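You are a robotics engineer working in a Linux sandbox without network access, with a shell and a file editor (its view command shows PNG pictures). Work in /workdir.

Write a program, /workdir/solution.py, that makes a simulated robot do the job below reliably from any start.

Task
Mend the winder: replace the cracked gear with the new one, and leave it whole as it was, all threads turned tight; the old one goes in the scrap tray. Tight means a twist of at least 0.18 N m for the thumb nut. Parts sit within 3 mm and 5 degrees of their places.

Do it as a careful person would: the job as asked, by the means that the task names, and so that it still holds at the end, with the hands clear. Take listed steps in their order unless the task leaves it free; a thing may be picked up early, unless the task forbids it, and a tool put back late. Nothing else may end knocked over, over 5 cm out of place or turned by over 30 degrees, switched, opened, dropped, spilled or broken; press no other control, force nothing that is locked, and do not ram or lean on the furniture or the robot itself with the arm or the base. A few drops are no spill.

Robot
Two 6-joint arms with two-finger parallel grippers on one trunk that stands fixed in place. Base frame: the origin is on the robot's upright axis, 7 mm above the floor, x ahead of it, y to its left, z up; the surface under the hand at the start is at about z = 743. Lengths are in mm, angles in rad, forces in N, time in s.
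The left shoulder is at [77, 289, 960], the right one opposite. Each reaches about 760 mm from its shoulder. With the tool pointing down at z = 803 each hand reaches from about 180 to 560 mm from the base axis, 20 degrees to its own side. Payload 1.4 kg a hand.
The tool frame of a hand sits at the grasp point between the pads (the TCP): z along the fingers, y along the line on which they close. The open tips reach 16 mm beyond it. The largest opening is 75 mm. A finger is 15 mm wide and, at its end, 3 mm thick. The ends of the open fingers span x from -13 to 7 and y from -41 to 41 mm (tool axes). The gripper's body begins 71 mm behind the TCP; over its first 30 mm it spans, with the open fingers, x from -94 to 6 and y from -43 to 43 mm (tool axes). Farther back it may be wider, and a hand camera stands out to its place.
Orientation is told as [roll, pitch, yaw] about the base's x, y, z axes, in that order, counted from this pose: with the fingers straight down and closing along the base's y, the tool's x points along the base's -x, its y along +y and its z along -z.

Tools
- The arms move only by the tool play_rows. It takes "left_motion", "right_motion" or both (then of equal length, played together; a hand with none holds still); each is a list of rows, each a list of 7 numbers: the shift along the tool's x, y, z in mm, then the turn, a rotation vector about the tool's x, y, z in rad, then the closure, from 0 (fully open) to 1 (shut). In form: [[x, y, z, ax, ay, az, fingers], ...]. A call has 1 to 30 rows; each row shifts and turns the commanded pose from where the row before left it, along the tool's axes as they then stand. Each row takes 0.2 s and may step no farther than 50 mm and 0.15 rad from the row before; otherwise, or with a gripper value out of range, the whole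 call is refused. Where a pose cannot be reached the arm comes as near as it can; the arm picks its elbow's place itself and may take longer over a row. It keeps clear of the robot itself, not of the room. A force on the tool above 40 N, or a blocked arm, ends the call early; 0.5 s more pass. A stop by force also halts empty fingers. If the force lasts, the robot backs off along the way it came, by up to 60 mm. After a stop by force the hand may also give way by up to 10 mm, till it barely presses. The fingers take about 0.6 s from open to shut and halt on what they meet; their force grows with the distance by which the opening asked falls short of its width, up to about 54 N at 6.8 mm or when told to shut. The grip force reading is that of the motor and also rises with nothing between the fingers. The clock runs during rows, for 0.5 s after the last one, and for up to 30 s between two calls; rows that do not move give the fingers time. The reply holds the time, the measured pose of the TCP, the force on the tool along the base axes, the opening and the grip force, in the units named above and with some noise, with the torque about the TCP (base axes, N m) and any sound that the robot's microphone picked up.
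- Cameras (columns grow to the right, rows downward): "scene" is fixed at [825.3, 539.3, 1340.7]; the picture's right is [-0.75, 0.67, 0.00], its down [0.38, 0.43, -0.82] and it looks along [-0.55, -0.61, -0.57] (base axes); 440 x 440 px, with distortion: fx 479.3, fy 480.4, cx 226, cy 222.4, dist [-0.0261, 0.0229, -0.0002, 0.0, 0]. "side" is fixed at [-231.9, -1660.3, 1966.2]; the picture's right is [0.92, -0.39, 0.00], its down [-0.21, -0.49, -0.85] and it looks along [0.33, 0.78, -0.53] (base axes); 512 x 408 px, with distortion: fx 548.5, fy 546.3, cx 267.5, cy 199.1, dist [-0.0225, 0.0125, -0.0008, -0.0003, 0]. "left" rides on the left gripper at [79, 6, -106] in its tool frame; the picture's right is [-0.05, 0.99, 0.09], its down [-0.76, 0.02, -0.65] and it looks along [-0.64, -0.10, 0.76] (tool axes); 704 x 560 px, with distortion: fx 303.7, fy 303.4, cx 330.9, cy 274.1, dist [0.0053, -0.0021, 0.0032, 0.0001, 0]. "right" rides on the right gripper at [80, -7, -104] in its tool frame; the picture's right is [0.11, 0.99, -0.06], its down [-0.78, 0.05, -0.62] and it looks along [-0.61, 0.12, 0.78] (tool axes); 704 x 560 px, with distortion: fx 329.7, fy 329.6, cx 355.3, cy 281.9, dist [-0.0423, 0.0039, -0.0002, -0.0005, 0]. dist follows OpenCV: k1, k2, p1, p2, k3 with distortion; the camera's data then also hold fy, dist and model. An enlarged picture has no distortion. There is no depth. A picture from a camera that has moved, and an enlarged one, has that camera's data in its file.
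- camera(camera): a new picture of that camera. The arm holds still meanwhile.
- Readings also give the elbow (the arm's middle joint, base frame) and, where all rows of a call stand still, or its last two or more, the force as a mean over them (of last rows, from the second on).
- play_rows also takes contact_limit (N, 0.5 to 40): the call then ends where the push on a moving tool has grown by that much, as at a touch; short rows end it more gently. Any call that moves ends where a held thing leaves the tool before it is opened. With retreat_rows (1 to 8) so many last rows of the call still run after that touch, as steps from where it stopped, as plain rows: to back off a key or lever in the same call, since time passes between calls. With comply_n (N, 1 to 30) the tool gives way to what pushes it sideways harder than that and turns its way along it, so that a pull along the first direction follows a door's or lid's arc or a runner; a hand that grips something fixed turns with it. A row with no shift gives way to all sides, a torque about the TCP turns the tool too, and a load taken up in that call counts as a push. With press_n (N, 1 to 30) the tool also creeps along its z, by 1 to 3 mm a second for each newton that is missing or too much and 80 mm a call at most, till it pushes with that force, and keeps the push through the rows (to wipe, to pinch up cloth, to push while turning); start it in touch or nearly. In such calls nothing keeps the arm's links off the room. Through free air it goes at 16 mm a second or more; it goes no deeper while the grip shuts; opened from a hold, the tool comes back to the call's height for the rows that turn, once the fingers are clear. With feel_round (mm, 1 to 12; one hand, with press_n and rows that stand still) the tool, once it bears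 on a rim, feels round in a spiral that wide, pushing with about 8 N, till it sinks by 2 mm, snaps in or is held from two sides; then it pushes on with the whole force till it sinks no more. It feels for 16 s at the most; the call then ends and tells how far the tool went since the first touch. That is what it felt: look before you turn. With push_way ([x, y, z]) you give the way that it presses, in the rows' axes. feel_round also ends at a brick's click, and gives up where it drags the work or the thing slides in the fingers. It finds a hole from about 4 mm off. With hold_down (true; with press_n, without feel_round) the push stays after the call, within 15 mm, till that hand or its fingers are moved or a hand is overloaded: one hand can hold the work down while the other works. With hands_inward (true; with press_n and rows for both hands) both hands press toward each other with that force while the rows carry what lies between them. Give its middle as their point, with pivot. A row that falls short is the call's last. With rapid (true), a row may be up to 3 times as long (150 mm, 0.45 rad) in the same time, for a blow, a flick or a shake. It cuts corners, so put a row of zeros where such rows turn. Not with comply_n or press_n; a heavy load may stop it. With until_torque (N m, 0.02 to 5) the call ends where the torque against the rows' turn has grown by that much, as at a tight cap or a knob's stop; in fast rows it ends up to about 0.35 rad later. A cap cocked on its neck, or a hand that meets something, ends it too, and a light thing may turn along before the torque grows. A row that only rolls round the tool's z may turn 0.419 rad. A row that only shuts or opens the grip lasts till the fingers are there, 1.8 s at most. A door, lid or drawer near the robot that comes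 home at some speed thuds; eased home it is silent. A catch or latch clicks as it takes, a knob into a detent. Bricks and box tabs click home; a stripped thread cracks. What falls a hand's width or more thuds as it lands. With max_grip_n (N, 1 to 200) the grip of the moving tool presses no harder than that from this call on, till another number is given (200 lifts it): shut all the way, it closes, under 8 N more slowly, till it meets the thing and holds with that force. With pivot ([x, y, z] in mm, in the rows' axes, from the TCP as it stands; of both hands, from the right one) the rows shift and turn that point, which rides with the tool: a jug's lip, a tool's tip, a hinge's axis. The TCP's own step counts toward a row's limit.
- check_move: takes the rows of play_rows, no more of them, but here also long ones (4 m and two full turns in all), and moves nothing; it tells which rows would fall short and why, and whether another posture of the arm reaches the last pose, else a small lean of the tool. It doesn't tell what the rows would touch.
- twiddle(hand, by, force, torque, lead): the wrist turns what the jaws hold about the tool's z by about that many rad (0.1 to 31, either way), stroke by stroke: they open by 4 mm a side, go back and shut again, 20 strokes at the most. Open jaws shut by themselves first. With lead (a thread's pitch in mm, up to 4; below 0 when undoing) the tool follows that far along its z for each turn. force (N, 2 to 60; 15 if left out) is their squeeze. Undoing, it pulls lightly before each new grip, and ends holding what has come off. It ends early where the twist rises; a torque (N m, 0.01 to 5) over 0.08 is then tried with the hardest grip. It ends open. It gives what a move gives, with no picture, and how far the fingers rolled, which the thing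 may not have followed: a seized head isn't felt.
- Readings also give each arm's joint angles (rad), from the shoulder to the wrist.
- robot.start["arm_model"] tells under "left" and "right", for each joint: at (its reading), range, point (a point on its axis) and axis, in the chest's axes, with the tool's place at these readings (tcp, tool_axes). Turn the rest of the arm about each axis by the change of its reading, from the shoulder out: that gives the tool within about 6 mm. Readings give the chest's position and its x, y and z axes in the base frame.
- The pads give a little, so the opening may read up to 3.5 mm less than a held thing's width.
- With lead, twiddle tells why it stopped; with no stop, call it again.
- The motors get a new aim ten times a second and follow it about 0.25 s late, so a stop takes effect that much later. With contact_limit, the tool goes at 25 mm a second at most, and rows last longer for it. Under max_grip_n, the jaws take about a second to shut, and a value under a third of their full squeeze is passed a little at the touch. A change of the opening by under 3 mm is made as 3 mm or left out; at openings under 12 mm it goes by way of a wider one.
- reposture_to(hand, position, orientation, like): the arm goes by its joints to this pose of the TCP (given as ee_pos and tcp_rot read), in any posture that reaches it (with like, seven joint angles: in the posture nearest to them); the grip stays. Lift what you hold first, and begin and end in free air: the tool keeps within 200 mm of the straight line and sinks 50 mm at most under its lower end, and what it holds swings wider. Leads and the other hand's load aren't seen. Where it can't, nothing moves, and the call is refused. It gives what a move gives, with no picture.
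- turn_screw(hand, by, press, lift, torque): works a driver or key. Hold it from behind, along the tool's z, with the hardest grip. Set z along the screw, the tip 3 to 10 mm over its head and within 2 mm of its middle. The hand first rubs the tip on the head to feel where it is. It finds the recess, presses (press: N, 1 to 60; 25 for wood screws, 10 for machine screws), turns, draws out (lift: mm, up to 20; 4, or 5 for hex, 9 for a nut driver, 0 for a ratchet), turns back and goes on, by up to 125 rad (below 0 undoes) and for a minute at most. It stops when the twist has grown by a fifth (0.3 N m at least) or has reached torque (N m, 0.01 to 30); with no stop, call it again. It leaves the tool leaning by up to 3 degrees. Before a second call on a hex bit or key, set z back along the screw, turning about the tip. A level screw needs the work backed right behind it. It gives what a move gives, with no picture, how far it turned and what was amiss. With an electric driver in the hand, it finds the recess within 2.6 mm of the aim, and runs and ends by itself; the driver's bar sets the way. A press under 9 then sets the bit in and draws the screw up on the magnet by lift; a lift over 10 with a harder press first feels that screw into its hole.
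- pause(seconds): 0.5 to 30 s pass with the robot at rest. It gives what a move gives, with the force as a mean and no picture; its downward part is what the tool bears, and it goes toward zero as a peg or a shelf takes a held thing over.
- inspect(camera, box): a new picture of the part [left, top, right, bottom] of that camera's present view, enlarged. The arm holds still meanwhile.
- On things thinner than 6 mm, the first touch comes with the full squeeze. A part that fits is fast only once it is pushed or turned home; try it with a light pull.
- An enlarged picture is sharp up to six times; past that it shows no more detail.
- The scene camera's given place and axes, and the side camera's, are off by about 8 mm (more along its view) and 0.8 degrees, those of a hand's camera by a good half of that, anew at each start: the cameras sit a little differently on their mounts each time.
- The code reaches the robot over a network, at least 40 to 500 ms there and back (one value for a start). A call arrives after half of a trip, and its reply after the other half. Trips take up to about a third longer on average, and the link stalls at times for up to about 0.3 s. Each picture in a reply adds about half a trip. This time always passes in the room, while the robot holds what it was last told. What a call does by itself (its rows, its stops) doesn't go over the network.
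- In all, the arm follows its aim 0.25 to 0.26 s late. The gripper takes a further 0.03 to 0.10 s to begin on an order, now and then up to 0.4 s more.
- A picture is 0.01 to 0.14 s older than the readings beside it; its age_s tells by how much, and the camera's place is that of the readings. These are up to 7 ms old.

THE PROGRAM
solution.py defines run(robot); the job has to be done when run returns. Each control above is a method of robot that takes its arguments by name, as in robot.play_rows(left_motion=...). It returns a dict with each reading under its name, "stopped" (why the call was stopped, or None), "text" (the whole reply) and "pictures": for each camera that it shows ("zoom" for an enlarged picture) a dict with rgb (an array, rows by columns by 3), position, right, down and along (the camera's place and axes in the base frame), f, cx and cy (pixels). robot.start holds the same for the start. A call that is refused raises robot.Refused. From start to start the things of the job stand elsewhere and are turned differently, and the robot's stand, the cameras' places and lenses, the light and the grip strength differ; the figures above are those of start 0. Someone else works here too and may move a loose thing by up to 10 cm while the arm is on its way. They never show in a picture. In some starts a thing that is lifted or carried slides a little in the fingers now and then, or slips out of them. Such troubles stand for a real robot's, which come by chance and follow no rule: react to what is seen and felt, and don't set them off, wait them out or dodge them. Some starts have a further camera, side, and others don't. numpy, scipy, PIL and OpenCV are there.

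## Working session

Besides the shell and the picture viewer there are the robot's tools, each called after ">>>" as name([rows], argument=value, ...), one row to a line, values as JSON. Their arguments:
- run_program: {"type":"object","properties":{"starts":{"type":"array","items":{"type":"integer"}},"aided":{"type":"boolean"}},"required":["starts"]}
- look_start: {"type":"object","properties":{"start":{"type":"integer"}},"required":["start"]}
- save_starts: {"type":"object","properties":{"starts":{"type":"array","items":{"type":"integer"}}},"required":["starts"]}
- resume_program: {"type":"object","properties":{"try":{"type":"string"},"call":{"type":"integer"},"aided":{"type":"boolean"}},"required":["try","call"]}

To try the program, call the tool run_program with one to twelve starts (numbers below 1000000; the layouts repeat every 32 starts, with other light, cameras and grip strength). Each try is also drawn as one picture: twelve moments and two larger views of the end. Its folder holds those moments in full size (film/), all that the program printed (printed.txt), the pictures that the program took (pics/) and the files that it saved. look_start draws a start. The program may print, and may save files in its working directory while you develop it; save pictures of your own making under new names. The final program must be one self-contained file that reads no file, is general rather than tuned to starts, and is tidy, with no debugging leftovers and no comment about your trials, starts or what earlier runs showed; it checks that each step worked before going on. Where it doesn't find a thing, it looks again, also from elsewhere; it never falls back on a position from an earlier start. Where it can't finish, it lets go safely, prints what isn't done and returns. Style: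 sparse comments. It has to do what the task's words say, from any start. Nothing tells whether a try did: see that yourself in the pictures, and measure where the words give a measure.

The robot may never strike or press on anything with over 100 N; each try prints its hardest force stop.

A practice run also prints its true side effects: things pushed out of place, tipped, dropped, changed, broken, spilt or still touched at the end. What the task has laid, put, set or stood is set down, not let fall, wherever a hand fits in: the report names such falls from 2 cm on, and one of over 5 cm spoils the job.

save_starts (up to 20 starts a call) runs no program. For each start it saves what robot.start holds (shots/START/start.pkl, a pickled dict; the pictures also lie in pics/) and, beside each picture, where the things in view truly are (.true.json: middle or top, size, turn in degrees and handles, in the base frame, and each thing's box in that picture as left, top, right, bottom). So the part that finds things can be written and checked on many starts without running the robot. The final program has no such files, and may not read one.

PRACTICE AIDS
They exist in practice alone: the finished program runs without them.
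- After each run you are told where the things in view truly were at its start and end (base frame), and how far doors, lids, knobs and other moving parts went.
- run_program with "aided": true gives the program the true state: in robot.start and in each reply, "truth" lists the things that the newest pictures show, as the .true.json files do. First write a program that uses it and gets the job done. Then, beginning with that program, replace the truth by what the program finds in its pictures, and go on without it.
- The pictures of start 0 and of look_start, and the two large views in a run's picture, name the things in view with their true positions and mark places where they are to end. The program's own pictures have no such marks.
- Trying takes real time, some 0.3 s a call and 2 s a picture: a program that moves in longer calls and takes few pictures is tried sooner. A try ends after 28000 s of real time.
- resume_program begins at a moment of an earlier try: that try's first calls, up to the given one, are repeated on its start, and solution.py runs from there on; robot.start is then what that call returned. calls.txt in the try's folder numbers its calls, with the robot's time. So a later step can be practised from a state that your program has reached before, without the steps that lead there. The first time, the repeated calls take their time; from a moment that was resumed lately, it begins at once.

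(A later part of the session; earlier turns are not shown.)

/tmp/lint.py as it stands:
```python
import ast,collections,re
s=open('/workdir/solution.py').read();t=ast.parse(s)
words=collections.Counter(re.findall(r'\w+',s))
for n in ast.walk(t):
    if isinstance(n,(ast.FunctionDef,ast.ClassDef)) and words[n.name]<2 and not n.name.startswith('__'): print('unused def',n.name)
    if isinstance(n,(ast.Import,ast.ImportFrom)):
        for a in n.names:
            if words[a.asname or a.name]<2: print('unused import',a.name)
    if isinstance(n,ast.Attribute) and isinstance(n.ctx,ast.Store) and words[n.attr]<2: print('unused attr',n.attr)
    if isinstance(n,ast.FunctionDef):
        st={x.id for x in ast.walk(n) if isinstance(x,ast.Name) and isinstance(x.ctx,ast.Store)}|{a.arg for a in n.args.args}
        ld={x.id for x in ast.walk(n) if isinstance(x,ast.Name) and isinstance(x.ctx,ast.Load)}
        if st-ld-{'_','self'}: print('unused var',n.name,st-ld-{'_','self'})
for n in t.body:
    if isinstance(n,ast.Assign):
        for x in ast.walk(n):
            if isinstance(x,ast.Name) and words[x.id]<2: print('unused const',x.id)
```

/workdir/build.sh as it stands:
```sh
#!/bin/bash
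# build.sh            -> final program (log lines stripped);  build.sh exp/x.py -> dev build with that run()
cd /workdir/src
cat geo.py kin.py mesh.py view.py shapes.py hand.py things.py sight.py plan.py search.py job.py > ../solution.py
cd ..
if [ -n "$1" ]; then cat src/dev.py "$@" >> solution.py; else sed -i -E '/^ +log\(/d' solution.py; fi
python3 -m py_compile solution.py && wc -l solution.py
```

View /tmp/m.png

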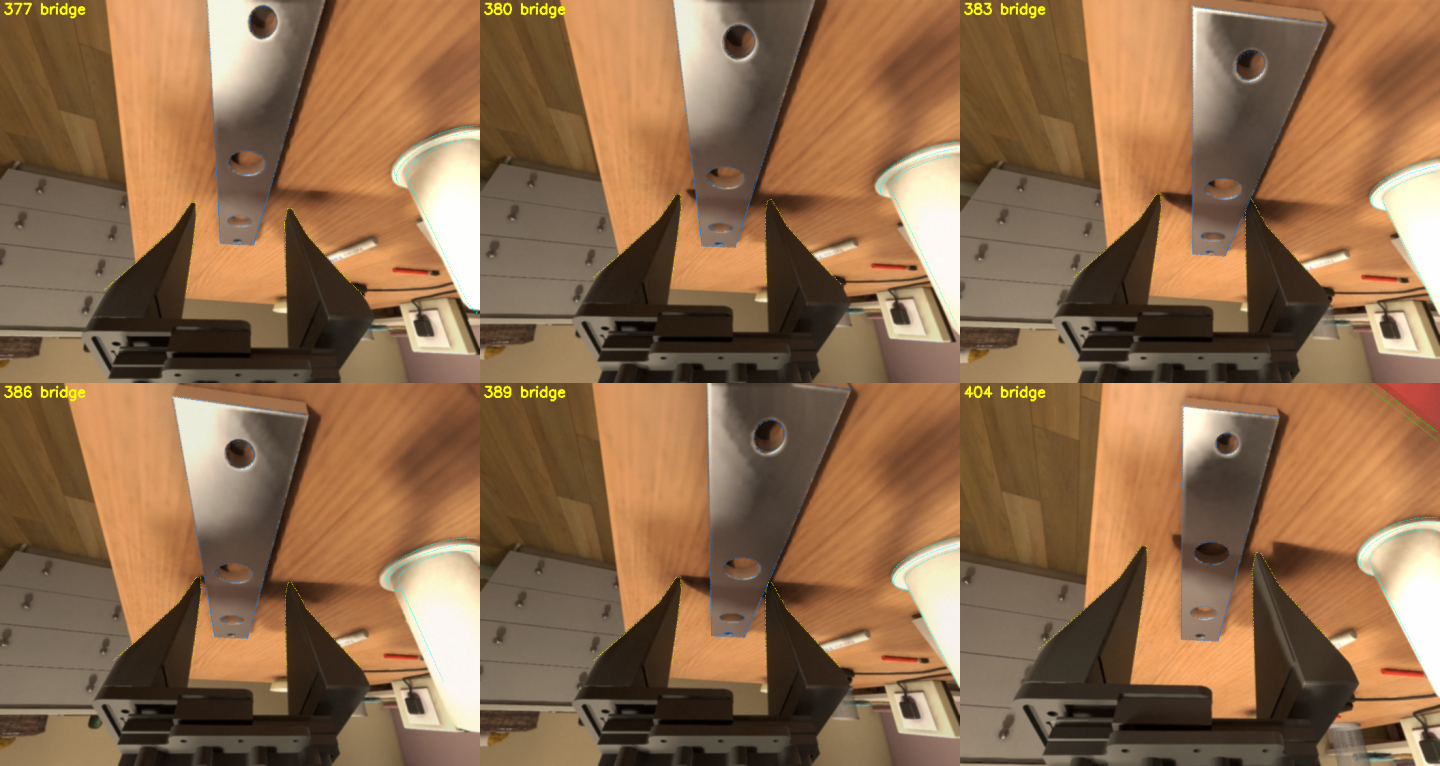

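```bash
cd /workdir && ./build.sh && cp solution.py old/final39.py && ./py /tmp/lint.py | head; awk 'length>120' solution.py | head -3; echo "--- leftovers:"; grep -nE "\blog\(|truth|open\(['\"]|pickle|DEG|rel_str|TODO|start [0-9]" solution.py | grep -v "np.log" | head; echo "--- comments:"; grep -nE "^\s*#" solution.py; head -20 solution.py
```

```text
2067 solution.py
--- leftovers:
--- comments:
450:    # Its sides mirror what lies beside them, so only the top is looked for.
539:        # Joint offsets, sag of the three bends, place of the arm's foot, and play that changes on the way.
1072:        # A part that stays lying has to lie across the arm, where the wrist can tip it.
1096:        # Held far from its middle, the bridge cants and jams on the shafts.
1224:        # The cone's taper lets it hang far lower once it slides.
1397:            # The bridge looks much the same end for end, and shifted along itself.
1534:        # Known things are kept clear by their shapes; their edges and shadows don't count as clutter.
"""Mends the wool winder: takes it apart, scraps the cracked gear, fits the new one and builds it up again."""
from collections import namedtuple
from contextlib import contextmanager, suppress
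from copy import copy
from functools import lru_cache
from itertools import accumulate, chain, islice, product, tee

import numpy as np
import cv2
from scipy.linalg import block_diag
from scipy.ndimage import maximum_filter1d
from scipy.spatial.transform import Rotation

DOWN = np.diag([-1.0, 1.0, -1.0])


def rot(v):
    return cv2.Rodrigues(np.asarray(v, float))[0]
```

```bash
cd /workdir && cmp solution.py old/final39.py && echo same && ls runs | tail -2 && ls runs | sed 's/.*start//' | sort -n | uniq | tail -3
```

```text
same
042_start58
042_start92
305
307
309
```

>>> run_program(starts=[1000,1003,1006,1009,1012,1015,1018,1020,1024,1027])

```text
start 1000: the program ran to its end; ended at 1475 s after 631 calls; force stops 0; side effects: none; picture: runs/043_start1000/film.png
truly, at the start (base frame, mm): wool winder base middle [461.0, 3.0, 791.0], turned -99.0 degrees; large gear middle [465.0, 30.0, 782.0], turned -99.0 degrees; new gear middle [456.0, -267.0, 762.0], turned -69.0 degrees; gear bridge middle [461.0, 3.0, 783.0], turned -99.0 degrees; crank middle [465.0, 30.0, 808.0], turned -99.0 degrees; winding cone middle [453.0, -51.0, 832.0], turned -99.0 degrees; thumb nut middle [476.0, 104.0, 797.0], turned -99.0 degrees; cracked gear middle [456.0, -51.0, 782.0], turned -99.0 degrees; scrap tray top [510.0, 274.0, 750.0], turned -66.0 degrees; scrap tray middle [510.0, 274.0, 760.0], turned -66.0 degrees; leaflet middle [687.0, -55.0, 878.0], turned -89.0 degrees
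truly, at the end (base frame, mm): wool winder base middle [461.0, 5.0, 791.0], turned -98.0 degrees; large gear middle [465.0, 31.0, 782.0], turned -99.0 degrees; new gear middle [453.0, -50.0, 782.0], turned -98.0 degrees; gear bridge middle [461.0, 5.0, 783.0], turned -98.0 degrees; crank middle [465.0, 31.0, 808.0], turned -99.0 degrees; winding cone middle [454.0, -50.0, 832.0], turned -98.0 degrees; thumb nut middle [476.0, 106.0, 797.0], turned 126.0 degrees; cracked gear middle [510.0, 272.0, 766.0], turned -66.0 degrees; scrap tray top [510.0, 274.0, 750.0], turned -66.0 degrees; scrap tray middle [510.0, 274.0, 760.0], turned -66.0 degrees; pen cap middle [574.0, -413.0, 753.0], turned -32.0 degrees; felt pen middle [607.0, -362.0, 752.0], turned -32.0 degrees
truly, parts that move: stitch length dial turns from 0 (shut) to 200 (open) degrees: 100 at the start, 100 to 100 on the way, 100 at the end; stitch selector dial turns from 0 (shut) to 180 (open) degrees: 60 at the start, 60 to 60 on the way, 60 at the end; needle position dial turns from 0 (shut) to 48 (open) degrees: 24 at the start, 24 to 24 on the way, 24 at the end; thread tension dial turns from 0 (shut) to 110 (open) degrees: 41.1 at the start, 41.1 to 41.1 on the way, 41.1 at the end; stitch width dial turns from 0 (shut) to 88 (open) degrees: 0 at the start, 0 to 0 on the way, 0 at the end; sewing pedal turns from 0 (shut) to 12 (open) degrees: -0 at the start, -0 to -0 on the way, -0 at the end
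The winder is mended and the cracked gear lies in the scrap tray.

start 1003: the program ran to its end; ended at 1639 s after 755 calls; force stops 0; side effects: none; picture: runs/043_start1003/film.png
truly, at the start (base frame, mm): wool winder base middle [455.0, 2.0, 795.0], turned -133.0 degrees; large gear middle [473.0, 21.0, 786.0], turned -133.0 degrees; new gear middle [346.0, -251.0, 766.0], turned -143.0 degrees; gear bridge middle [455.0, 2.0, 786.0], turned -133.0 degrees; crank middle [473.0, 21.0, 811.0], turned -133.0 degrees; winding cone middle [417.0, -39.0, 835.0], turned -133.0 degrees; thumb nut middle [524.0, 76.0, 800.0], turned -133.0 degrees; cracked gear middle [420.0, -41.0, 786.0], turned -133.0 degrees; scrap tray top [690.0, 136.0, 753.0], turned -145.0 degrees; leaflet middle [591.0, -211.0, 882.0], turned -131.0 degrees; felt pen middle [346.0, -422.0, 755.0], turned -53.0 degrees; stitch length dial middle [588.0, -374.0, 983.0], turned to 100.0 degrees (shut 0.0, open 200.0); pen cap middle [297.0, -459.0, 756.0], turned -53.0 degrees
truly, at the end (base frame, mm): wool winder base middle [454.0, 2.0, 795.0], turned -132.0 degrees; large gear middle [472.0, 22.0, 786.0], turned -132.0 degrees; new gear middle [417.0, -38.0, 786.0], turned -132.0 degrees; gear bridge middle [453.0, 2.0, 786.0], turned -132.0 degrees; crank middle [472.0, 22.0, 811.0], turned -132.0 degrees; winding cone middle [417.0, -38.0, 835.0], turned -132.0 degrees; thumb nut middle [522.0, 78.0, 800.0], turned -2.0 degrees; cracked gear middle [667.0, 130.0, 770.0], turned -99.0 degrees; scrap tray top [690.0, 136.0, 753.0], turned -145.0 degrees; pen cap middle [297.0, -459.0, 756.0], turned -53.0 degrees; felt pen middle [346.0, -422.0, 755.0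], turned -53.0 degrees; sewing pedal middle [282.0, -598.0, 786.0], turned to -0.0 degrees (shut 0.0, open 12.0); lint brush middle [427.0, -511.0, 753.0], turned -31.0 degrees; foot control middle [283.0, -598.0, 762.0], turned -131.0 degrees; stitch selector dial middle [567.0, -397.0, 903.0], turned to 60.0 degrees (shut 0.0, open 180.0); stitch length dial middle [588.0, -374.0, 983.0], turned to 100.0 degrees (shut 0.0, open 200.0)
truly, parts that move: stitch length dial turns from 0 (shut) to 200 (open) degrees: 100 at the start, 100 to 100 on the way, 100 at the end; stitch selector dial turns from 0 (shut) to 180 (open) degrees: 60 at the start, 60 to 60 on the way, 60 at the end; sewing pedal turns from 0 (shut) to 12 (open) degrees: -0 at the start, -0 to -0 on the way, -0 at the end; stitch width dial turns from 0 (shut) to 88 (open) degrees: 0 at the start, 0 to 0 on the way, 0 at the end; power switch slides from 0 (shut) to 9 (open) mm: -0 at the start, -0 to -0 on the way, -0 at the end; needle position dial turns from 0 (shut) to 48 (open) degrees: 24 at the start, 24 to 24 on the way, 24 at the end; thread tension dial turns from 0 (shut) to 110 (open) degrees: 41.1 at the start, 41.1 to 41.1 on the way, 41.1 at the end
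The winder is mended and the cracked gear lies in the scrap tray.

start 1006: the program ran to its end; ended at 1406 s after 650 calls; force stops 0; side effects: none; picture: runs/043_start1006/film.png
truly, at the start (base frame, mm): wool winder base middle [473.0, -7.0, 800.0], turned -92.0 degrees; large gear middle [474.0, 20.0, 791.0], turned -92.0 degrees; new gear middle [539.0, -211.0, 771.0], turned -59.0 degrees; gear bridge middle [473.0, -7.0, 792.0], turned -92.0 degrees; crank middle [473.0, 20.0, 817.0], turned -92.0 degrees; winding cone middle [471.0, -62.0, 841.0], turned -92.0 degrees; thumb nut middle [476.0, 95.0, 806.0], turned -92.0 degrees; cracked gear middle [475.0, -62.0, 791.0], turned -92.0 degrees; scrap tray top [487.0, 280.0, 759.0], turned -86.0 degrees; scrap tray middle [487.0, 280.0, 769.0], turned -86.0 degrees; leaflet middle [707.0, 13.0, 888.0], turned -85.0 degrees
truly, at the end (base frame, mm): wool winder base middle [473.0, -7.0, 800.0], turned -92.0 degrees; large gear middle [474.0, 20.0, 791.0], turned -92.0 degrees; new gear middle [472.0, -61.0, 791.0], turned -91.0 degrees; gear bridge middle [473.0, -7.0, 792.0], turned -92.0 degrees; crank middle [474.0, 20.0, 817.0], turned -91.0 degrees; winding cone middle [472.0, -61.0, 841.0], turned -91.0 degrees; thumb nut middle [476.0, 95.0, 806.0], turned 72.0 degrees; cracked gear middle [484.0, 281.0, 775.0], turned -41.0 degrees; scrap tray top [487.0, 280.0, 759.0], turned -86.0 degrees; scrap tray middle [487.0, 280.0, 769.0], turned -86.0 degrees; felt pen middle [652.0, -328.0, 761.0], turned 13.0 degrees; pen cap middle [666.0, -387.0, 762.0], turned 13.0 degrees
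truly, parts that move: thread tension dial turns from 0 (shut) to 110 (open) degrees: 41.1 at the start, 41.1 to 41.1 on the way, 41.1 at the end; stitch selector dial turns from 0 (shut) to 180 (open) degrees: 60 at the start, 60 to 60 on the way, 60 at the end; stitch length dial turns from 0 (shut) to 200 (open) degrees: 100 at the start, 100 to 100 on the way, 100 at the end; needle position dial turns from 0 (shut) to 48 (open) degrees: 24 at the start, 24 to 24 on the way, 24 at the end; stitch width dial turns from 0 (shut) to 88 (open) degrees: 0 at the start, 0 to 0 on the way, 0 at the end; sewing pedal turns from 0 (shut) to 12 (open) degrees: -0 at the start, -0 to -0 on the way, -0 at the end
The winder is mended and the cracked gear lies in the scrap tray.

start 1009: the program ran to its end; ended at 1607 s after 659 calls; force stops 0; side effects: none; picture: runs/043_start1009/film.png
truly, at the start (base frame, mm): wool winder base middle [442.0, -159.0, 791.0], turned -79.0 degrees; large gear middle [437.0, -132.0, 782.0], turned -79.0 degrees; new gear middle [499.0, -346.0, 762.0], turned -39.0 degrees; gear bridge middle [442.0, -159.0, 782.0], turned -79.0 degrees; crank middle [437.0, -132.0, 807.0], turned -79.0 degrees; winding cone middle [453.0, -212.0, 831.0], turned -79.0 degrees; thumb nut middle [422.0, -59.0, 796.0], turned -79.0 degrees; cracked gear middle [456.0, -212.0, 782.0], turned -79.0 degrees; scrap tray top [393.0, 134.0, 749.0], turned -68.0 degrees; scrap tray middle [393.0, 134.0, 759.0], turned -68.0 degrees; leaflet middle [633.0, -141.0, 878.0], turned -78.0 degrees; pen cap middle [570.0, -479.0, 752.0], turned -57.0 degrees; felt pen middle [622.0, -445.0, 751.0], turned -57.0 degrees; fabric swatch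 middle [542.0, 272.0, 746.0], its own corners [[451.0, 297.0, 746.0], [475.0, 212.0, 746.0], [630.0, 249.0, 746.0], [606.0, 334.0, 746.0]], 100% lying open
truly, at the end (base frame, mm): wool winder base middle [442.0, -158.0, 791.0], turned -79.0 degrees; large gear middle [436.0, -131.0, 782.0], turned -78.0 degrees; new gear middle [452.0, -212.0, 782.0], turned -79.0 degrees; gear bridge middle [442.0, -158.0, 782.0], turned -79.0 degrees; crank middle [436.0, -131.0, 807.0], turned -78.0 degrees; winding cone middle [452.0, -212.0, 831.0], turned -79.0 degrees; thumb nut middle [422.0, -58.0, 796.0], turned 129.0 degrees; cracked gear middle [402.0, 138.0, 766.0], turned -23.0 degrees; scrap tray top [393.0, 134.0, 749.0], turned -68.0 degrees; fabric swatch middle [514.0, 398.0, 747.0], its own corners [[428.0, 437.0, 746.0], [439.0, 349.0, 747.0], [597.0, 362.0, 746.0], [587.0, 449.0, 746.0]], 100% lying open; scrap tray middle [393.0, 134.0, 759.0], turned -68.0 degrees; fabric swatch middle [542.0, 272.0, 746.0], its own corners [[451.0, 297.0, 746.0], [475.0, 212.0, 746.0], [630.0, 249.0, 746.0], [606.0, 334.0, 746.0]], 100% lying open; pen cap middle [570.0, -479.0, 753.0], turned -57.0 degrees; felt pen middle [622.0, -445.0, 751.0], turned -57.0 degrees; tailor chalk middle [671.0, 431.0, 749.0], turned -5.0 degrees; leaflet middle [633.0, -141.0, 878.0], turned -78.0 degrees
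truly, parts that move: thread take-up lever slides from 0 (shut) to 34 (open) mm: 0 at the start, 0 to 0 on the way, 0 at the end; bobbin cover slides from 0 (shut) to 32 (open) mm: 0 at the start, 0 to 0 on the way, 0 at the end; accessory drawer slides from 0 (shut) to 95 (open) mm: 0 at the start, 0 to 0 on the way, 0 at the end; sewing pedal turns from 0 (shut) to 12 (open) degrees: -0 at the start, -0 to -0 on the way, -0 at the end
The winder is mended and the cracked gear lies in the scrap tray.

start 1012: the program ran to its end; ended at 240 s after 122 calls; force stops 0; side effects: none; picture: runs/043_start1012/film.png
truly, at the start (base frame, mm): wool winder base middle [429.0, 123.0, 798.0], turned -35.0 degrees; large gear middle [406.0, 138.0, 789.0], turned -35.0 degrees; new gear middle [653.0, 41.0, 769.0], turned -48.0 degrees; gear bridge middle [429.0, 123.0, 789.0], turned -35.0 degrees; crank middle [406.0, 138.0, 814.0], turned -35.0 degrees; winding cone middle [473.0, 91.0, 838.0], turned -35.0 degrees; thumb nut middle [345.0, 181.0, 803.0], turned -35.0 degrees; cracked gear middle [475.0, 94.0, 789.0], turned -35.0 degrees; scrap tray top [214.0, 316.0, 756.0], turned -33.0 degrees; scrap tray middle [214.0, 316.0, 766.0], turned -33.0 degrees; bobbin middle [441.0, 494.0, 762.0], turned -34.0 degrees; empty bobbin middle [401.0, 521.0, 762.0], turned -34.0 degrees; thread tension dial middle [624.0, 448.0, 1022.0], turned to 41.1 degrees (shut 0.0, open 110.0); leaflet middle [609.0, 300.0, 885.0], turned -34.0 degrees; empty bobbin middle [361.0, 547.0, 762.0], turned -34.0 degrees; fabric swatch middle [257.0, 533.0, 753.0], its own corners [[174.0, 488.0, 753.0], [251.0, 444.0, 753.0], [336.0, 578.0, 753.0], [259.0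, 622.0, 753.0]], 100% lying open
truly, at the end (base frame, mm): wool winder base middle [429.0, 123.0, 798.0], turned -35.0 degrees; large gear middle [406.0, 138.0, 789.0], turned -35.0 degrees; new gear middle [653.0, 41.0, 769.0], turned -48.0 degrees; gear bridge middle [429.0, 123.0, 789.0], turned -35.0 degrees; crank middle [406.0, 138.0, 814.0], turned -35.0 degrees; winding cone middle [473.0, 91.0, 838.0], turned -35.0 degrees; thumb nut middle [345.0, 181.0, 803.0], turned -35.0 degrees; cracked gear middle [475.0, 94.0, 789.0], turned -35.0 degrees; scrap tray top [214.0, 316.0, 756.0], turned -33.0 degrees; scrap tray middle [214.0, 316.0, 766.0], turned -33.0 degrees; fabric swatch middle [257.0, 533.0, 753.0], its own corners [[174.0, 488.0, 753.0], [251.0, 444.0, 753.0], [336.0, 578.0, 753.0], [259.0, 622.0, 753.0]], 100% lying open; empty bobbin middle [361.0, 547.0, 762.0], turned -34.0 degrees; empty bobbin middle [401.0, 521.0, 762.0], turned -34.0 degrees; bobbin middle [441.0, 494.0, 762.0], turned -34.0 degrees; bobbin tray middle [413.0, 538.0, 758.0], turned -34.0 degrees; bobbin middle [384.0, 583.0, 762.0], turned -34.0 degrees
truly, parts that move: thread tension dial turns from 0 (shut) to 110 (open) degrees: 41.1 at the start, 41.1 to 41.1 on the way, 41.1 at the end; thread take-up lever slides from 0 (shut) to 34 (open) mm: 0 at the start, 0 to 0 on the way, 0 at the end; stitch length dial turns from 0 (shut) to 200 (open) degrees: 100 at the start, 100 to 100 on the way, 100 at the end; needle position dial turns from 0 (shut) to 48 (open) degrees: 24 at the start, 24 to 24 on the way, 24 at the end; stitch width dial turns from 0 (shut) to 88 (open) degrees: 0 at the start, 0 to 0 on the way, 0 at the end; bobbin cover slides from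 0 (shut) to 32 (open) mm: 0 at the start, 0 to 0 on the way, 0 at the end
Stopped because the scrap tray can't be found. Not done: fetch the new gear, take off the cone, take off the crank, take off the thumb nut, take off the bridge, put the cracked gear in the scrap tray, fit the new gear, put back the bridge, screw on the thumb nut, put back the crank, put back the cone, check the work.

start 1015: the program ran to its end; ended at 1108 s after 421 calls; force stops 0; side effects: none; picture: runs/043_start1015/film.png
truly, at the start (base frame, mm): wool winder base middle [402.0, -47.0, 800.0], turned -49.0 degrees; large gear middle [385.0, -26.0, 791.0], turned -49.0 degrees; new gear middle [536.0, -154.0, 771.0], turned -54.0 degrees; gear bridge middle [402.0, -47.0, 792.0], turned -49.0 degrees; crank middle [384.0, -26.0, 817.0], turned -49.0 degrees; winding cone middle [439.0, -88.0, 841.0], turned -49.0 degrees; thumb nut middle [335.0, 30.0, 806.0], turned -49.0 degrees; cracked gear middle [441.0, -86.0, 791.0], turned -49.0 degrees; scrap tray top [274.0, 170.0, 759.0], turned -58.0 degrees; scrap tray middle [274.0, 170.0, 769.0], turned -58.0 degrees; leaflet middle [593.0, 121.0, 887.0], turned -48.0 degrees; thread take-up lever middle [600.0, 283.0, 1027.0], slid to 0.0 (shut 0.0, open 34.0); bobbin middle [478.0, 351.0, 765.0], turned -48.0 degrees; thread tension dial middle [644.0, 261.0, 1024.0], turned to 41.1 degrees (shut 0.0, open 110.0); empty bobbin middle [445.0, 386.0, 765.0], turned -48.0 degrees; fabric swatch middle [308.0, 433.0, 755.0], its own corners [[217.0, 410.0, 755.0], [281.0, 348.0, 755.0], [396.0, 458.0, 755.0], [332.0, 519.0, 755.0]], 100% lying open
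truly, at the end (base frame, mm): wool winder base middle [402.0, -47.0, 800.0], turned -49.0 degrees; large gear middle [385.0, -26.0, 791.0], turned -49.0 degrees; new gear middle [439.0, -88.0, 791.0], turned -49.0 degrees; gear bridge middle [402.0, -46.0, 792.0], turned -48.0 degrees; crank middle [387.0, 119.0, 775.0], turned -56.0 degrees; winding cone middle [468.0, 45.0, 799.0], turned -26.0 degrees; thumb nut middle [204.0, 82.0, 765.0], turned -122.0 degrees; cracked gear middle [274.0, 172.0, 775.0], turned -12.0 degrees; scrap tray top [274.0, 170.0, 759.0], turned -58.0 degrees; fabric swatch middle [308.0, 433.0, 755.0], its own corners [[217.0, 410.0, 755.0], [281.0, 348.0, 755.0], [396.0, 458.0, 755.0], [332.0, 519.0, 755.0]], 100% lying open; empty bobbin middle [413.0, 422.0, 765.0], turned -48.0 degrees; empty bobbin middle [445.0, 386.0, 765.0], turned -48.0 degrees; fabric swatch middle [221.0, 529.0, 756.0], its own corners [[127.0, 519.0, 756.0], [181.0, 449.0, 757.0], [311.0, 540.0, 755.0], [259.0, 609.0, 755.0]], 100% lying open; bobbin middle [444.0, 450.0, 765.0], turned -48.0 degrees; bobbin tray middle [461.0, 400.0, 761.0], turned -48.0 degrees; bobbin middle [476.0, 414.0, 765.0], turned -48.0 degrees
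truly, parts that move: thread take-up lever slides from 0 (shut) to 34 (open) mm: 0 at the start, 0 to 0 on the way, 0 at the end; thread tension dial turns from 0 (shut) to 110 (open) degrees: 41.1 at the start, 41.1 to 41.1 on the way, 41.1 at the end; needle position dial turns from 0 (shut) to 48 (open) degrees: 24 at the start, 24 to 24 on the way, 24 at the end; stitch length dial turns from 0 (shut) to 200 (open) degrees: 100 at the start, 100 to 100 on the way, 100 at the end; stitch selector dial turns from 0 (shut) to 180 (open) degrees: 60 at the start, 60 to 60 on the way, 60 at the end
Stopped because there is no room to move the thumb nut. Not done: screw on the thumb nut, put back the crank, put back the cone, check the work.

start 1018: the program ran to its end; ended at 1594 s after 629 calls; force stops 0; side effects: none; picture: runs/043_start1018/film.png
truly, at the start (base frame, mm): wool winder base middle [446.0, -108.0, 805.0], turned -35.0 degrees; large gear middle [424.0, -92.0, 796.0], turned -35.0 degrees; new gear middle [625.0, -210.0, 776.0], turned -35.0 degrees; gear bridge middle [446.0, -108.0, 796.0], turned -35.0 degrees; crank middle [424.0, -92.0, 821.0], turned -35.0 degrees; winding cone middle [491.0, -139.0, 845.0], turned -35.0 degrees; thumb nut middle [362.0, -49.0, 810.0], turned -35.0 degrees; cracked gear middle [493.0, -136.0, 796.0], turned -35.0 degrees; scrap tray top [298.0, 163.0, 763.0], turned -46.0 degrees; scrap tray middle [298.0, 163.0, 773.0], turned -46.0 degrees; leaflet middle [612.0, 44.0, 892.0], turned -53.0 degrees; bobbin middle [519.0, 284.0, 769.0], turned -53.0 degrees; thread tension dial middle [676.0, 178.0, 1029.0], turned to 41.1 degrees (shut 0.0, open 110.0); empty bobbin middle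 [491.0, 323.0, 769.0], turned -53.0 degrees; fabric swatch middle [359.0, 383.0, 760.0], its own corners [[266.0, 369.0, 760.0], [323.0, 301.0, 760.0], [449.0, 399.0, 760.0], [391.0, 466.0, 760.0]], 100% lying open; empty bobbin middle [462.0, 361.0, 769.0], turned -53.0 degrees
truly, at the end (base frame, mm): wool winder base middle [446.0, -107.0, 805.0], turned -35.0 degrees; large gear middle [424.0, -91.0, 796.0], turned -35.0 degrees; new gear middle [491.0, -139.0, 796.0], turned -35.0 degrees; gear bridge middle [446.0, -107.0, 796.0], turned -35.0 degrees; crank middle [424.0, -91.0, 821.0], turned -34.0 degrees; winding cone middle [492.0, -139.0, 845.0], turned -35.0 degrees; thumb nut middle [363.0, -48.0, 810.0], turned 96.0 degrees; scrap tray top [298.0, 163.0, 763.0], turned -46.0 degrees; fabric swatch middle [359.0, 383.0, 760.0], its own corners [[266.0, 369.0, 760.0], [323.0, 301.0, 760.0], [449.0, 399.0, 760.0], [391.0, 466.0, 760.0]], 100% lying open; fabric swatch middle [281.0, 487.0, 761.0], its own corners [[187.0, 487.0, 760.0], [233.0, 411.0, 761.0], [372.0, 489.0, 760.0], [327.0, 563.0, 760.0]], 100% lying open; thimble middle [446.0, 510.0, 770.0], turned -55.0 degrees; empty bobbin middle [491.0, 323.0, 769.0], turned -53.0 degrees; scrap tray middle [298.0, 163.0, 773.0], turned -46.0 degrees; tailor chalk middle [421.0, 563.0, 763.0], turned 4.0 degrees; tailor chalk middle [343.0, 605.0, 763.0], turned 19.0 degrees; bobbin tray middle [508.0, 335.0, 765.0], turned -53.0 degrees
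truly, parts that move: thread tension dial turns from 0 (shut) to 110 (open) degrees: 41.1 at the start, 41.1 to 41.1 on the way, 41.1 at the end; stitch selector dial turns from 0 (shut) to 180 (open) degrees: 60 at the start, 60 to 60 on the way, 60 at the end; reverse lever slides from 0 (shut) to 20 (open) mm: -0 at the start, -0 to -0 on the way, -0 at the end; needle position dial turns from 0 (shut) to 48 (open) degrees: 24 at the start, 24 to 24 on the way, 24 at the end
The winder is mended and the cracked gear lies in the scrap tray.

start 1020: the program ran to its end; ended at 1666 s after 623 calls; force stops 0; side effects: none; picture: runs/043_start1020/film.png
truly, at the start (base frame, mm): wool winder base middle [425.0, 144.0, 805.0], turned -35.0 degrees; large gear middle [403.0, 159.0, 796.0], turned -35.0 degrees; new gear middle [606.0, 2.0, 776.0], turned -73.0 degrees; gear bridge middle [425.0, 144.0, 797.0], turned -35.0 degrees; crank middle [403.0, 159.0, 822.0], turned -35.0 degrees; winding cone middle [471.0, 112.0, 846.0], turned -35.0 degrees; thumb nut middle [341.0, 201.0, 811.0], turned -35.0 degrees; cracked gear middle [472.0, 115.0, 796.0], turned -35.0 degrees; scrap tray top [231.0, 245.0, 764.0], turned -20.0 degrees; scrap tray middle [231.0, 245.0, 774.0], turned -20.0 degrees; leaflet middle [572.0, 284.0, 892.0], turned -31.0 degrees; thread tension dial middle [582.0, 432.0, 1029.0], turned to 41.1 degrees (shut 0.0, open 110.0); bobbin middle [397.0, 472.0, 769.0], turned -31.0 degrees; empty bobbin middle [356.0, 497.0, 769.0], turned -31.0 degrees; empty bobbin middle [315.0, 522.0, 769.0], turned -31.0 degrees; bobbin tray middle [368.0, 515.0, 766.0], turned -31.0 degrees
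truly, at the end (base frame, mm): wool winder base middle [425.0, 145.0, 805.0], turned -35.0 degrees; large gear middle [403.0, 160.0, 796.0], turned -35.0 degrees; new gear middle [470.0, 113.0, 796.0], turned -35.0 degrees; gear bridge middle [425.0, 145.0, 797.0], turned -35.0 degrees; crank middle [403.0, 160.0, 822.0], turned -35.0 degrees; winding cone middle [471.0, 114.0, 846.0], turned -35.0 degrees; thumb nut middle [341.0, 203.0, 811.0], turned -113.0 degrees; cracked gear middle [247.0, 251.0, 780.0], turned -65.0 degrees; scrap tray top [231.0, 245.0, 764.0], turned -20.0 degrees; scrap tray middle [231.0, 245.0, 774.0], turned -20.0 degrees; fabric swatch middle [211.0, 504.0, 760.0], its own corners [[131.0, 455.0, 760.0], [209.0, 414.0, 760.0], [289.0, 552.0, 760.0], [211.0, 593.0, 760.0]], 100% lying open; bobbin tray middle [368.0, 515.0, 766.0], turned -31.0 degrees; bobbin middle [378.0, 533.0, 769.0], turned -31.0 degrees; bobbin middle [337.0, 558.0, 769.0], turned -31.0 degrees; thread tension dial middle [582.0, 432.0, 1029.0], turned to 41.1 degrees (shut 0.0, open 110.0); fabric swatch middle [101.0, 571.0, 761.0], its own corners [[14.0, 536.0, 761.0], [84.0, 483.0, 762.0], [184.0, 607.0, 760.0], [114.0, 659.0, 760.0]], 100% lying open
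truly, parts that move: thread tension dial turns from 0 (shut) to 110 (open) degrees: 41.1 at the start, 41.1 to 41.1 on the way, 41.1 at the end; stitch length dial turns from 0 (shut) to 200 (open) degrees: 100 at the start, 100 to 100 on the way, 100 at the end; needle position dial turns from 0 (shut) to 48 (open) degrees: 24 at the start, 24 to 24 on the way, 24 at the end; stitch width dial turns from 0 (shut) to 88 (open) degrees: 0 at the start, 0 to 0 on the way, 0 at the end
The winder is mended and the cracked gear lies in the scrap tray.

start 1024: the program ran to its end; ended at 1563 s after 632 calls; force stops 0; side effects: none; picture: runs/043_start1024/film.png
truly, at the start (base frame, mm): wool winder base middle [425.0, -14.0, 789.0], turned -75.0 degrees; large gear middle [418.0, 13.0, 780.0], turned -75.0 degrees; new gear middle [520.0, -218.0, 760.0], turned -104.0 degrees; gear bridge middle [425.0, -14.0, 781.0], turned -75.0 degrees; crank middle [418.0, 12.0, 806.0], turned -75.0 degrees; winding cone middle [439.0, -67.0, 830.0], turned -75.0 degrees; thumb nut middle [399.0, 85.0, 795.0], turned -75.0 degrees; cracked gear middle [442.0, -66.0, 780.0], turned -75.0 degrees; scrap tray top [442.0, 270.0, 748.0], turned -85.0 degrees; scrap tray middle [442.0, 270.0, 758.0], turned -85.0 degrees; leaflet middle [659.0, 37.0, 876.0], turned -79.0 degrees; pen cap middle [578.0, -317.0, 751.0], turned -46.0 degrees
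truly, at the end (base frame, mm): wool winder base middle [425.0, -12.0, 789.0], turned -76.0 degrees; large gear middle [418.0, 14.0, 780.0], turned -75.0 degrees; new gear middle [439.0, -65.0, 780.0], turned -75.0 degrees; gear bridge middle [425.0, -12.0, 781.0], turned -76.0 degrees; crank middle [418.0, 14.0, 806.0], turned -75.0 degrees; winding cone middle [439.0, -65.0, 830.0], turned -75.0 degrees; thumb nut middle [400.0, 86.0, 795.0], turned 40.0 degrees; cracked gear middle [451.0, 271.0, 764.0], turned -40.0 degrees; scrap tray top [442.0, 270.0, 748.0], turned -85.0 degrees; scrap tray middle [442.0, 270.0, 758.0], turned -85.0 degrees; pen cap middle [578.0, -317.0, 751.0], turned -46.0 degrees; fabric swatch middle [576.0, 452.0, 744.0], its own corners [[486.0, 479.0, 744.0], [509.0, 393.0, 744.0], [664.0, 428.0, 744.0], [641.0, 513.0, 744.0]], 100% lying open; fabric swatch middle [550.0, 579.0, 745.0], its own corners [[465.0, 619.0, 745.0], [475.0, 531.0, 746.0], [633.0, 541.0, 744.0], [624.0, 628.0, 744.0]], 100% lying open; felt pen middle [622.0, -275.0, 750.0], turned -46.0 degrees
truly, parts that move: thread tension dial turns from 0 (shut) to 110 (open) degrees: 41.1 at the start, 41.1 to 41.1 on the way, 41.1 at the end; stitch selector dial turns from 0 (shut) to 180 (open) degrees: 60 at the start, 60 to 60 on the way, 60 at the end; stitch length dial turns from 0 (shut) to 200 (open) degrees: 100 at the start, 100 to 100 on the way, 100 at the end; sewing pedal turns from 0 (shut) to 12 (open) degrees: -0 at the start, -0 to -0 on the way, -0 at the end; needle position dial turns from 0 (shut) to 48 (open) degrees: 24 at the start, 24 to 24 on the way, 24 at the end; stitch width dial turns from 0 (shut) to 88 (open) degrees: 0 at the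 start, 0 to 0 on the way, 0 at the end; power switch slides from 0 (shut) to 9 (open) mm: -0 at the start, -0 to -0 on the way, -0 at the end
The winder is mended and the cracked gear lies in the scrap tray.

start 1027: the program ran to its end; ended at 1489 s after 579 calls; force stops 0; side effects: none; picture: runs/043_start1027/film.png
truly, at the start (base frame, mm): wool winder base middle [489.0, 44.0, 799.0], turned -72.0 degrees; large gear middle [481.0, 70.0, 790.0], turned -72.0 degrees; new gear middle [593.0, -201.0, 770.0], turned -94.0 degrees; gear bridge middle [489.0, 44.0, 790.0], turned -72.0 degrees; crank middle [480.0, 70.0, 815.0], turned -72.0 degrees; winding cone middle [506.0, -8.0, 839.0], turned -72.0 degrees; thumb nut middle [457.0, 141.0, 804.0], turned -72.0 degrees; cracked gear middle [509.0, -7.0, 790.0], turned -72.0 degrees; scrap tray top [475.0, 315.0, 757.0], turned -53.0 degrees; scrap tray middle [475.0, 315.0, 767.0], turned -53.0 degrees
truly, at the end (base frame, mm): wool winder base middle [488.0, 44.0, 799.0], turned -71.0 degrees; large gear middle [480.0, 70.0, 790.0], turned -71.0 degrees; new gear middle [506.0, -8.0, 790.0], turned -71.0 degrees; gear bridge middle [488.0, 44.0, 790.0], turned -72.0 degrees; crank middle [480.0, 70.0, 815.0], turned -71.0 degrees; winding cone middle [506.0, -7.0, 839.0], turned -71.0 degrees; thumb nut middle [456.0, 141.0, 804.0], turned 82.0 degrees; cracked gear middle [475.0, 315.0, 774.0], turned -52.0 degrees; scrap tray top [475.0, 315.0, 757.0], turned -53.0 degrees; scrap tray middle [475.0, 315.0, 767.0], turned -53.0 degrees; fabric swatch middle [653.0, 436.0, 754.0], its own corners [[562.0, 463.0, 754.0], [586.0, 377.0, 754.0], [741.0, 413.0, 754.0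], [718.0, 498.0, 754.0]], 100% lying open; fabric swatch middle [626.0, 563.0, 755.0], its own corners [[541.0, 603.0, 754.0], [551.0, 515.0, 755.0], [710.0, 526.0, 754.0], [700.0, 613.0, 754.0]], 100% lying open
truly, parts that move: reverse lever slides from 0 (shut) to 20 (open) mm: -0 at the start, -0 to -0 on the way, -0 at the end; thread tension dial turns from 0 (shut) to 110 (open) degrees: 41.1 at the start, 41.1 to 41.1 on the way, 41.1 at the end; stitch length dial turns from 0 (shut) to 200 (open) degrees: 100 at the start, 100 to 100 on the way, 100 at the end; stitch selector dial turns from 0 (shut) to 180 (open) degrees: 60 at the start, 60 to 60 on the way, 60 at the end; presser foot slides from 0 (shut) to 9 (open) mm: 8 at the start, 8 to 8 on the way, 8 at the end
The winder is mended and the cracked gear lies in the scrap tray.
```

```bash
cd /workdir && ls && wc -l src/*.py && ls runs | tail -12
```

```text
__pycache__
ba.py
build.sh
cal.pkl
ck.py
dev.py
exp
f1.pkl
f2.pkl
fm.py
lg.sh
lib.py
mont.py
old
p1.pkl
p2.pkl
pics
pm.py
py
runs
shots
show.py
solution.py
src
start0
sub.py
sum.sh
tl.py
truth.py
    82 src/dev.py
    81 src/geo.py
   223 src/hand.py
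   511 src/job.py
    60 src/kin.py
    77 src/mesh.py
   261 src/plan.py
   312 src/search.py
    82 src/shapes.py
   198 src/sight.py
    84 src/things.py
   197 src/view.py
  2168 total
042_start58
042_start92
043_start1000
043_start1003
043_start1006
043_start1009
043_start1012
043_start1015
043_start1018
043_start1020
043_start1024
043_start1027
```

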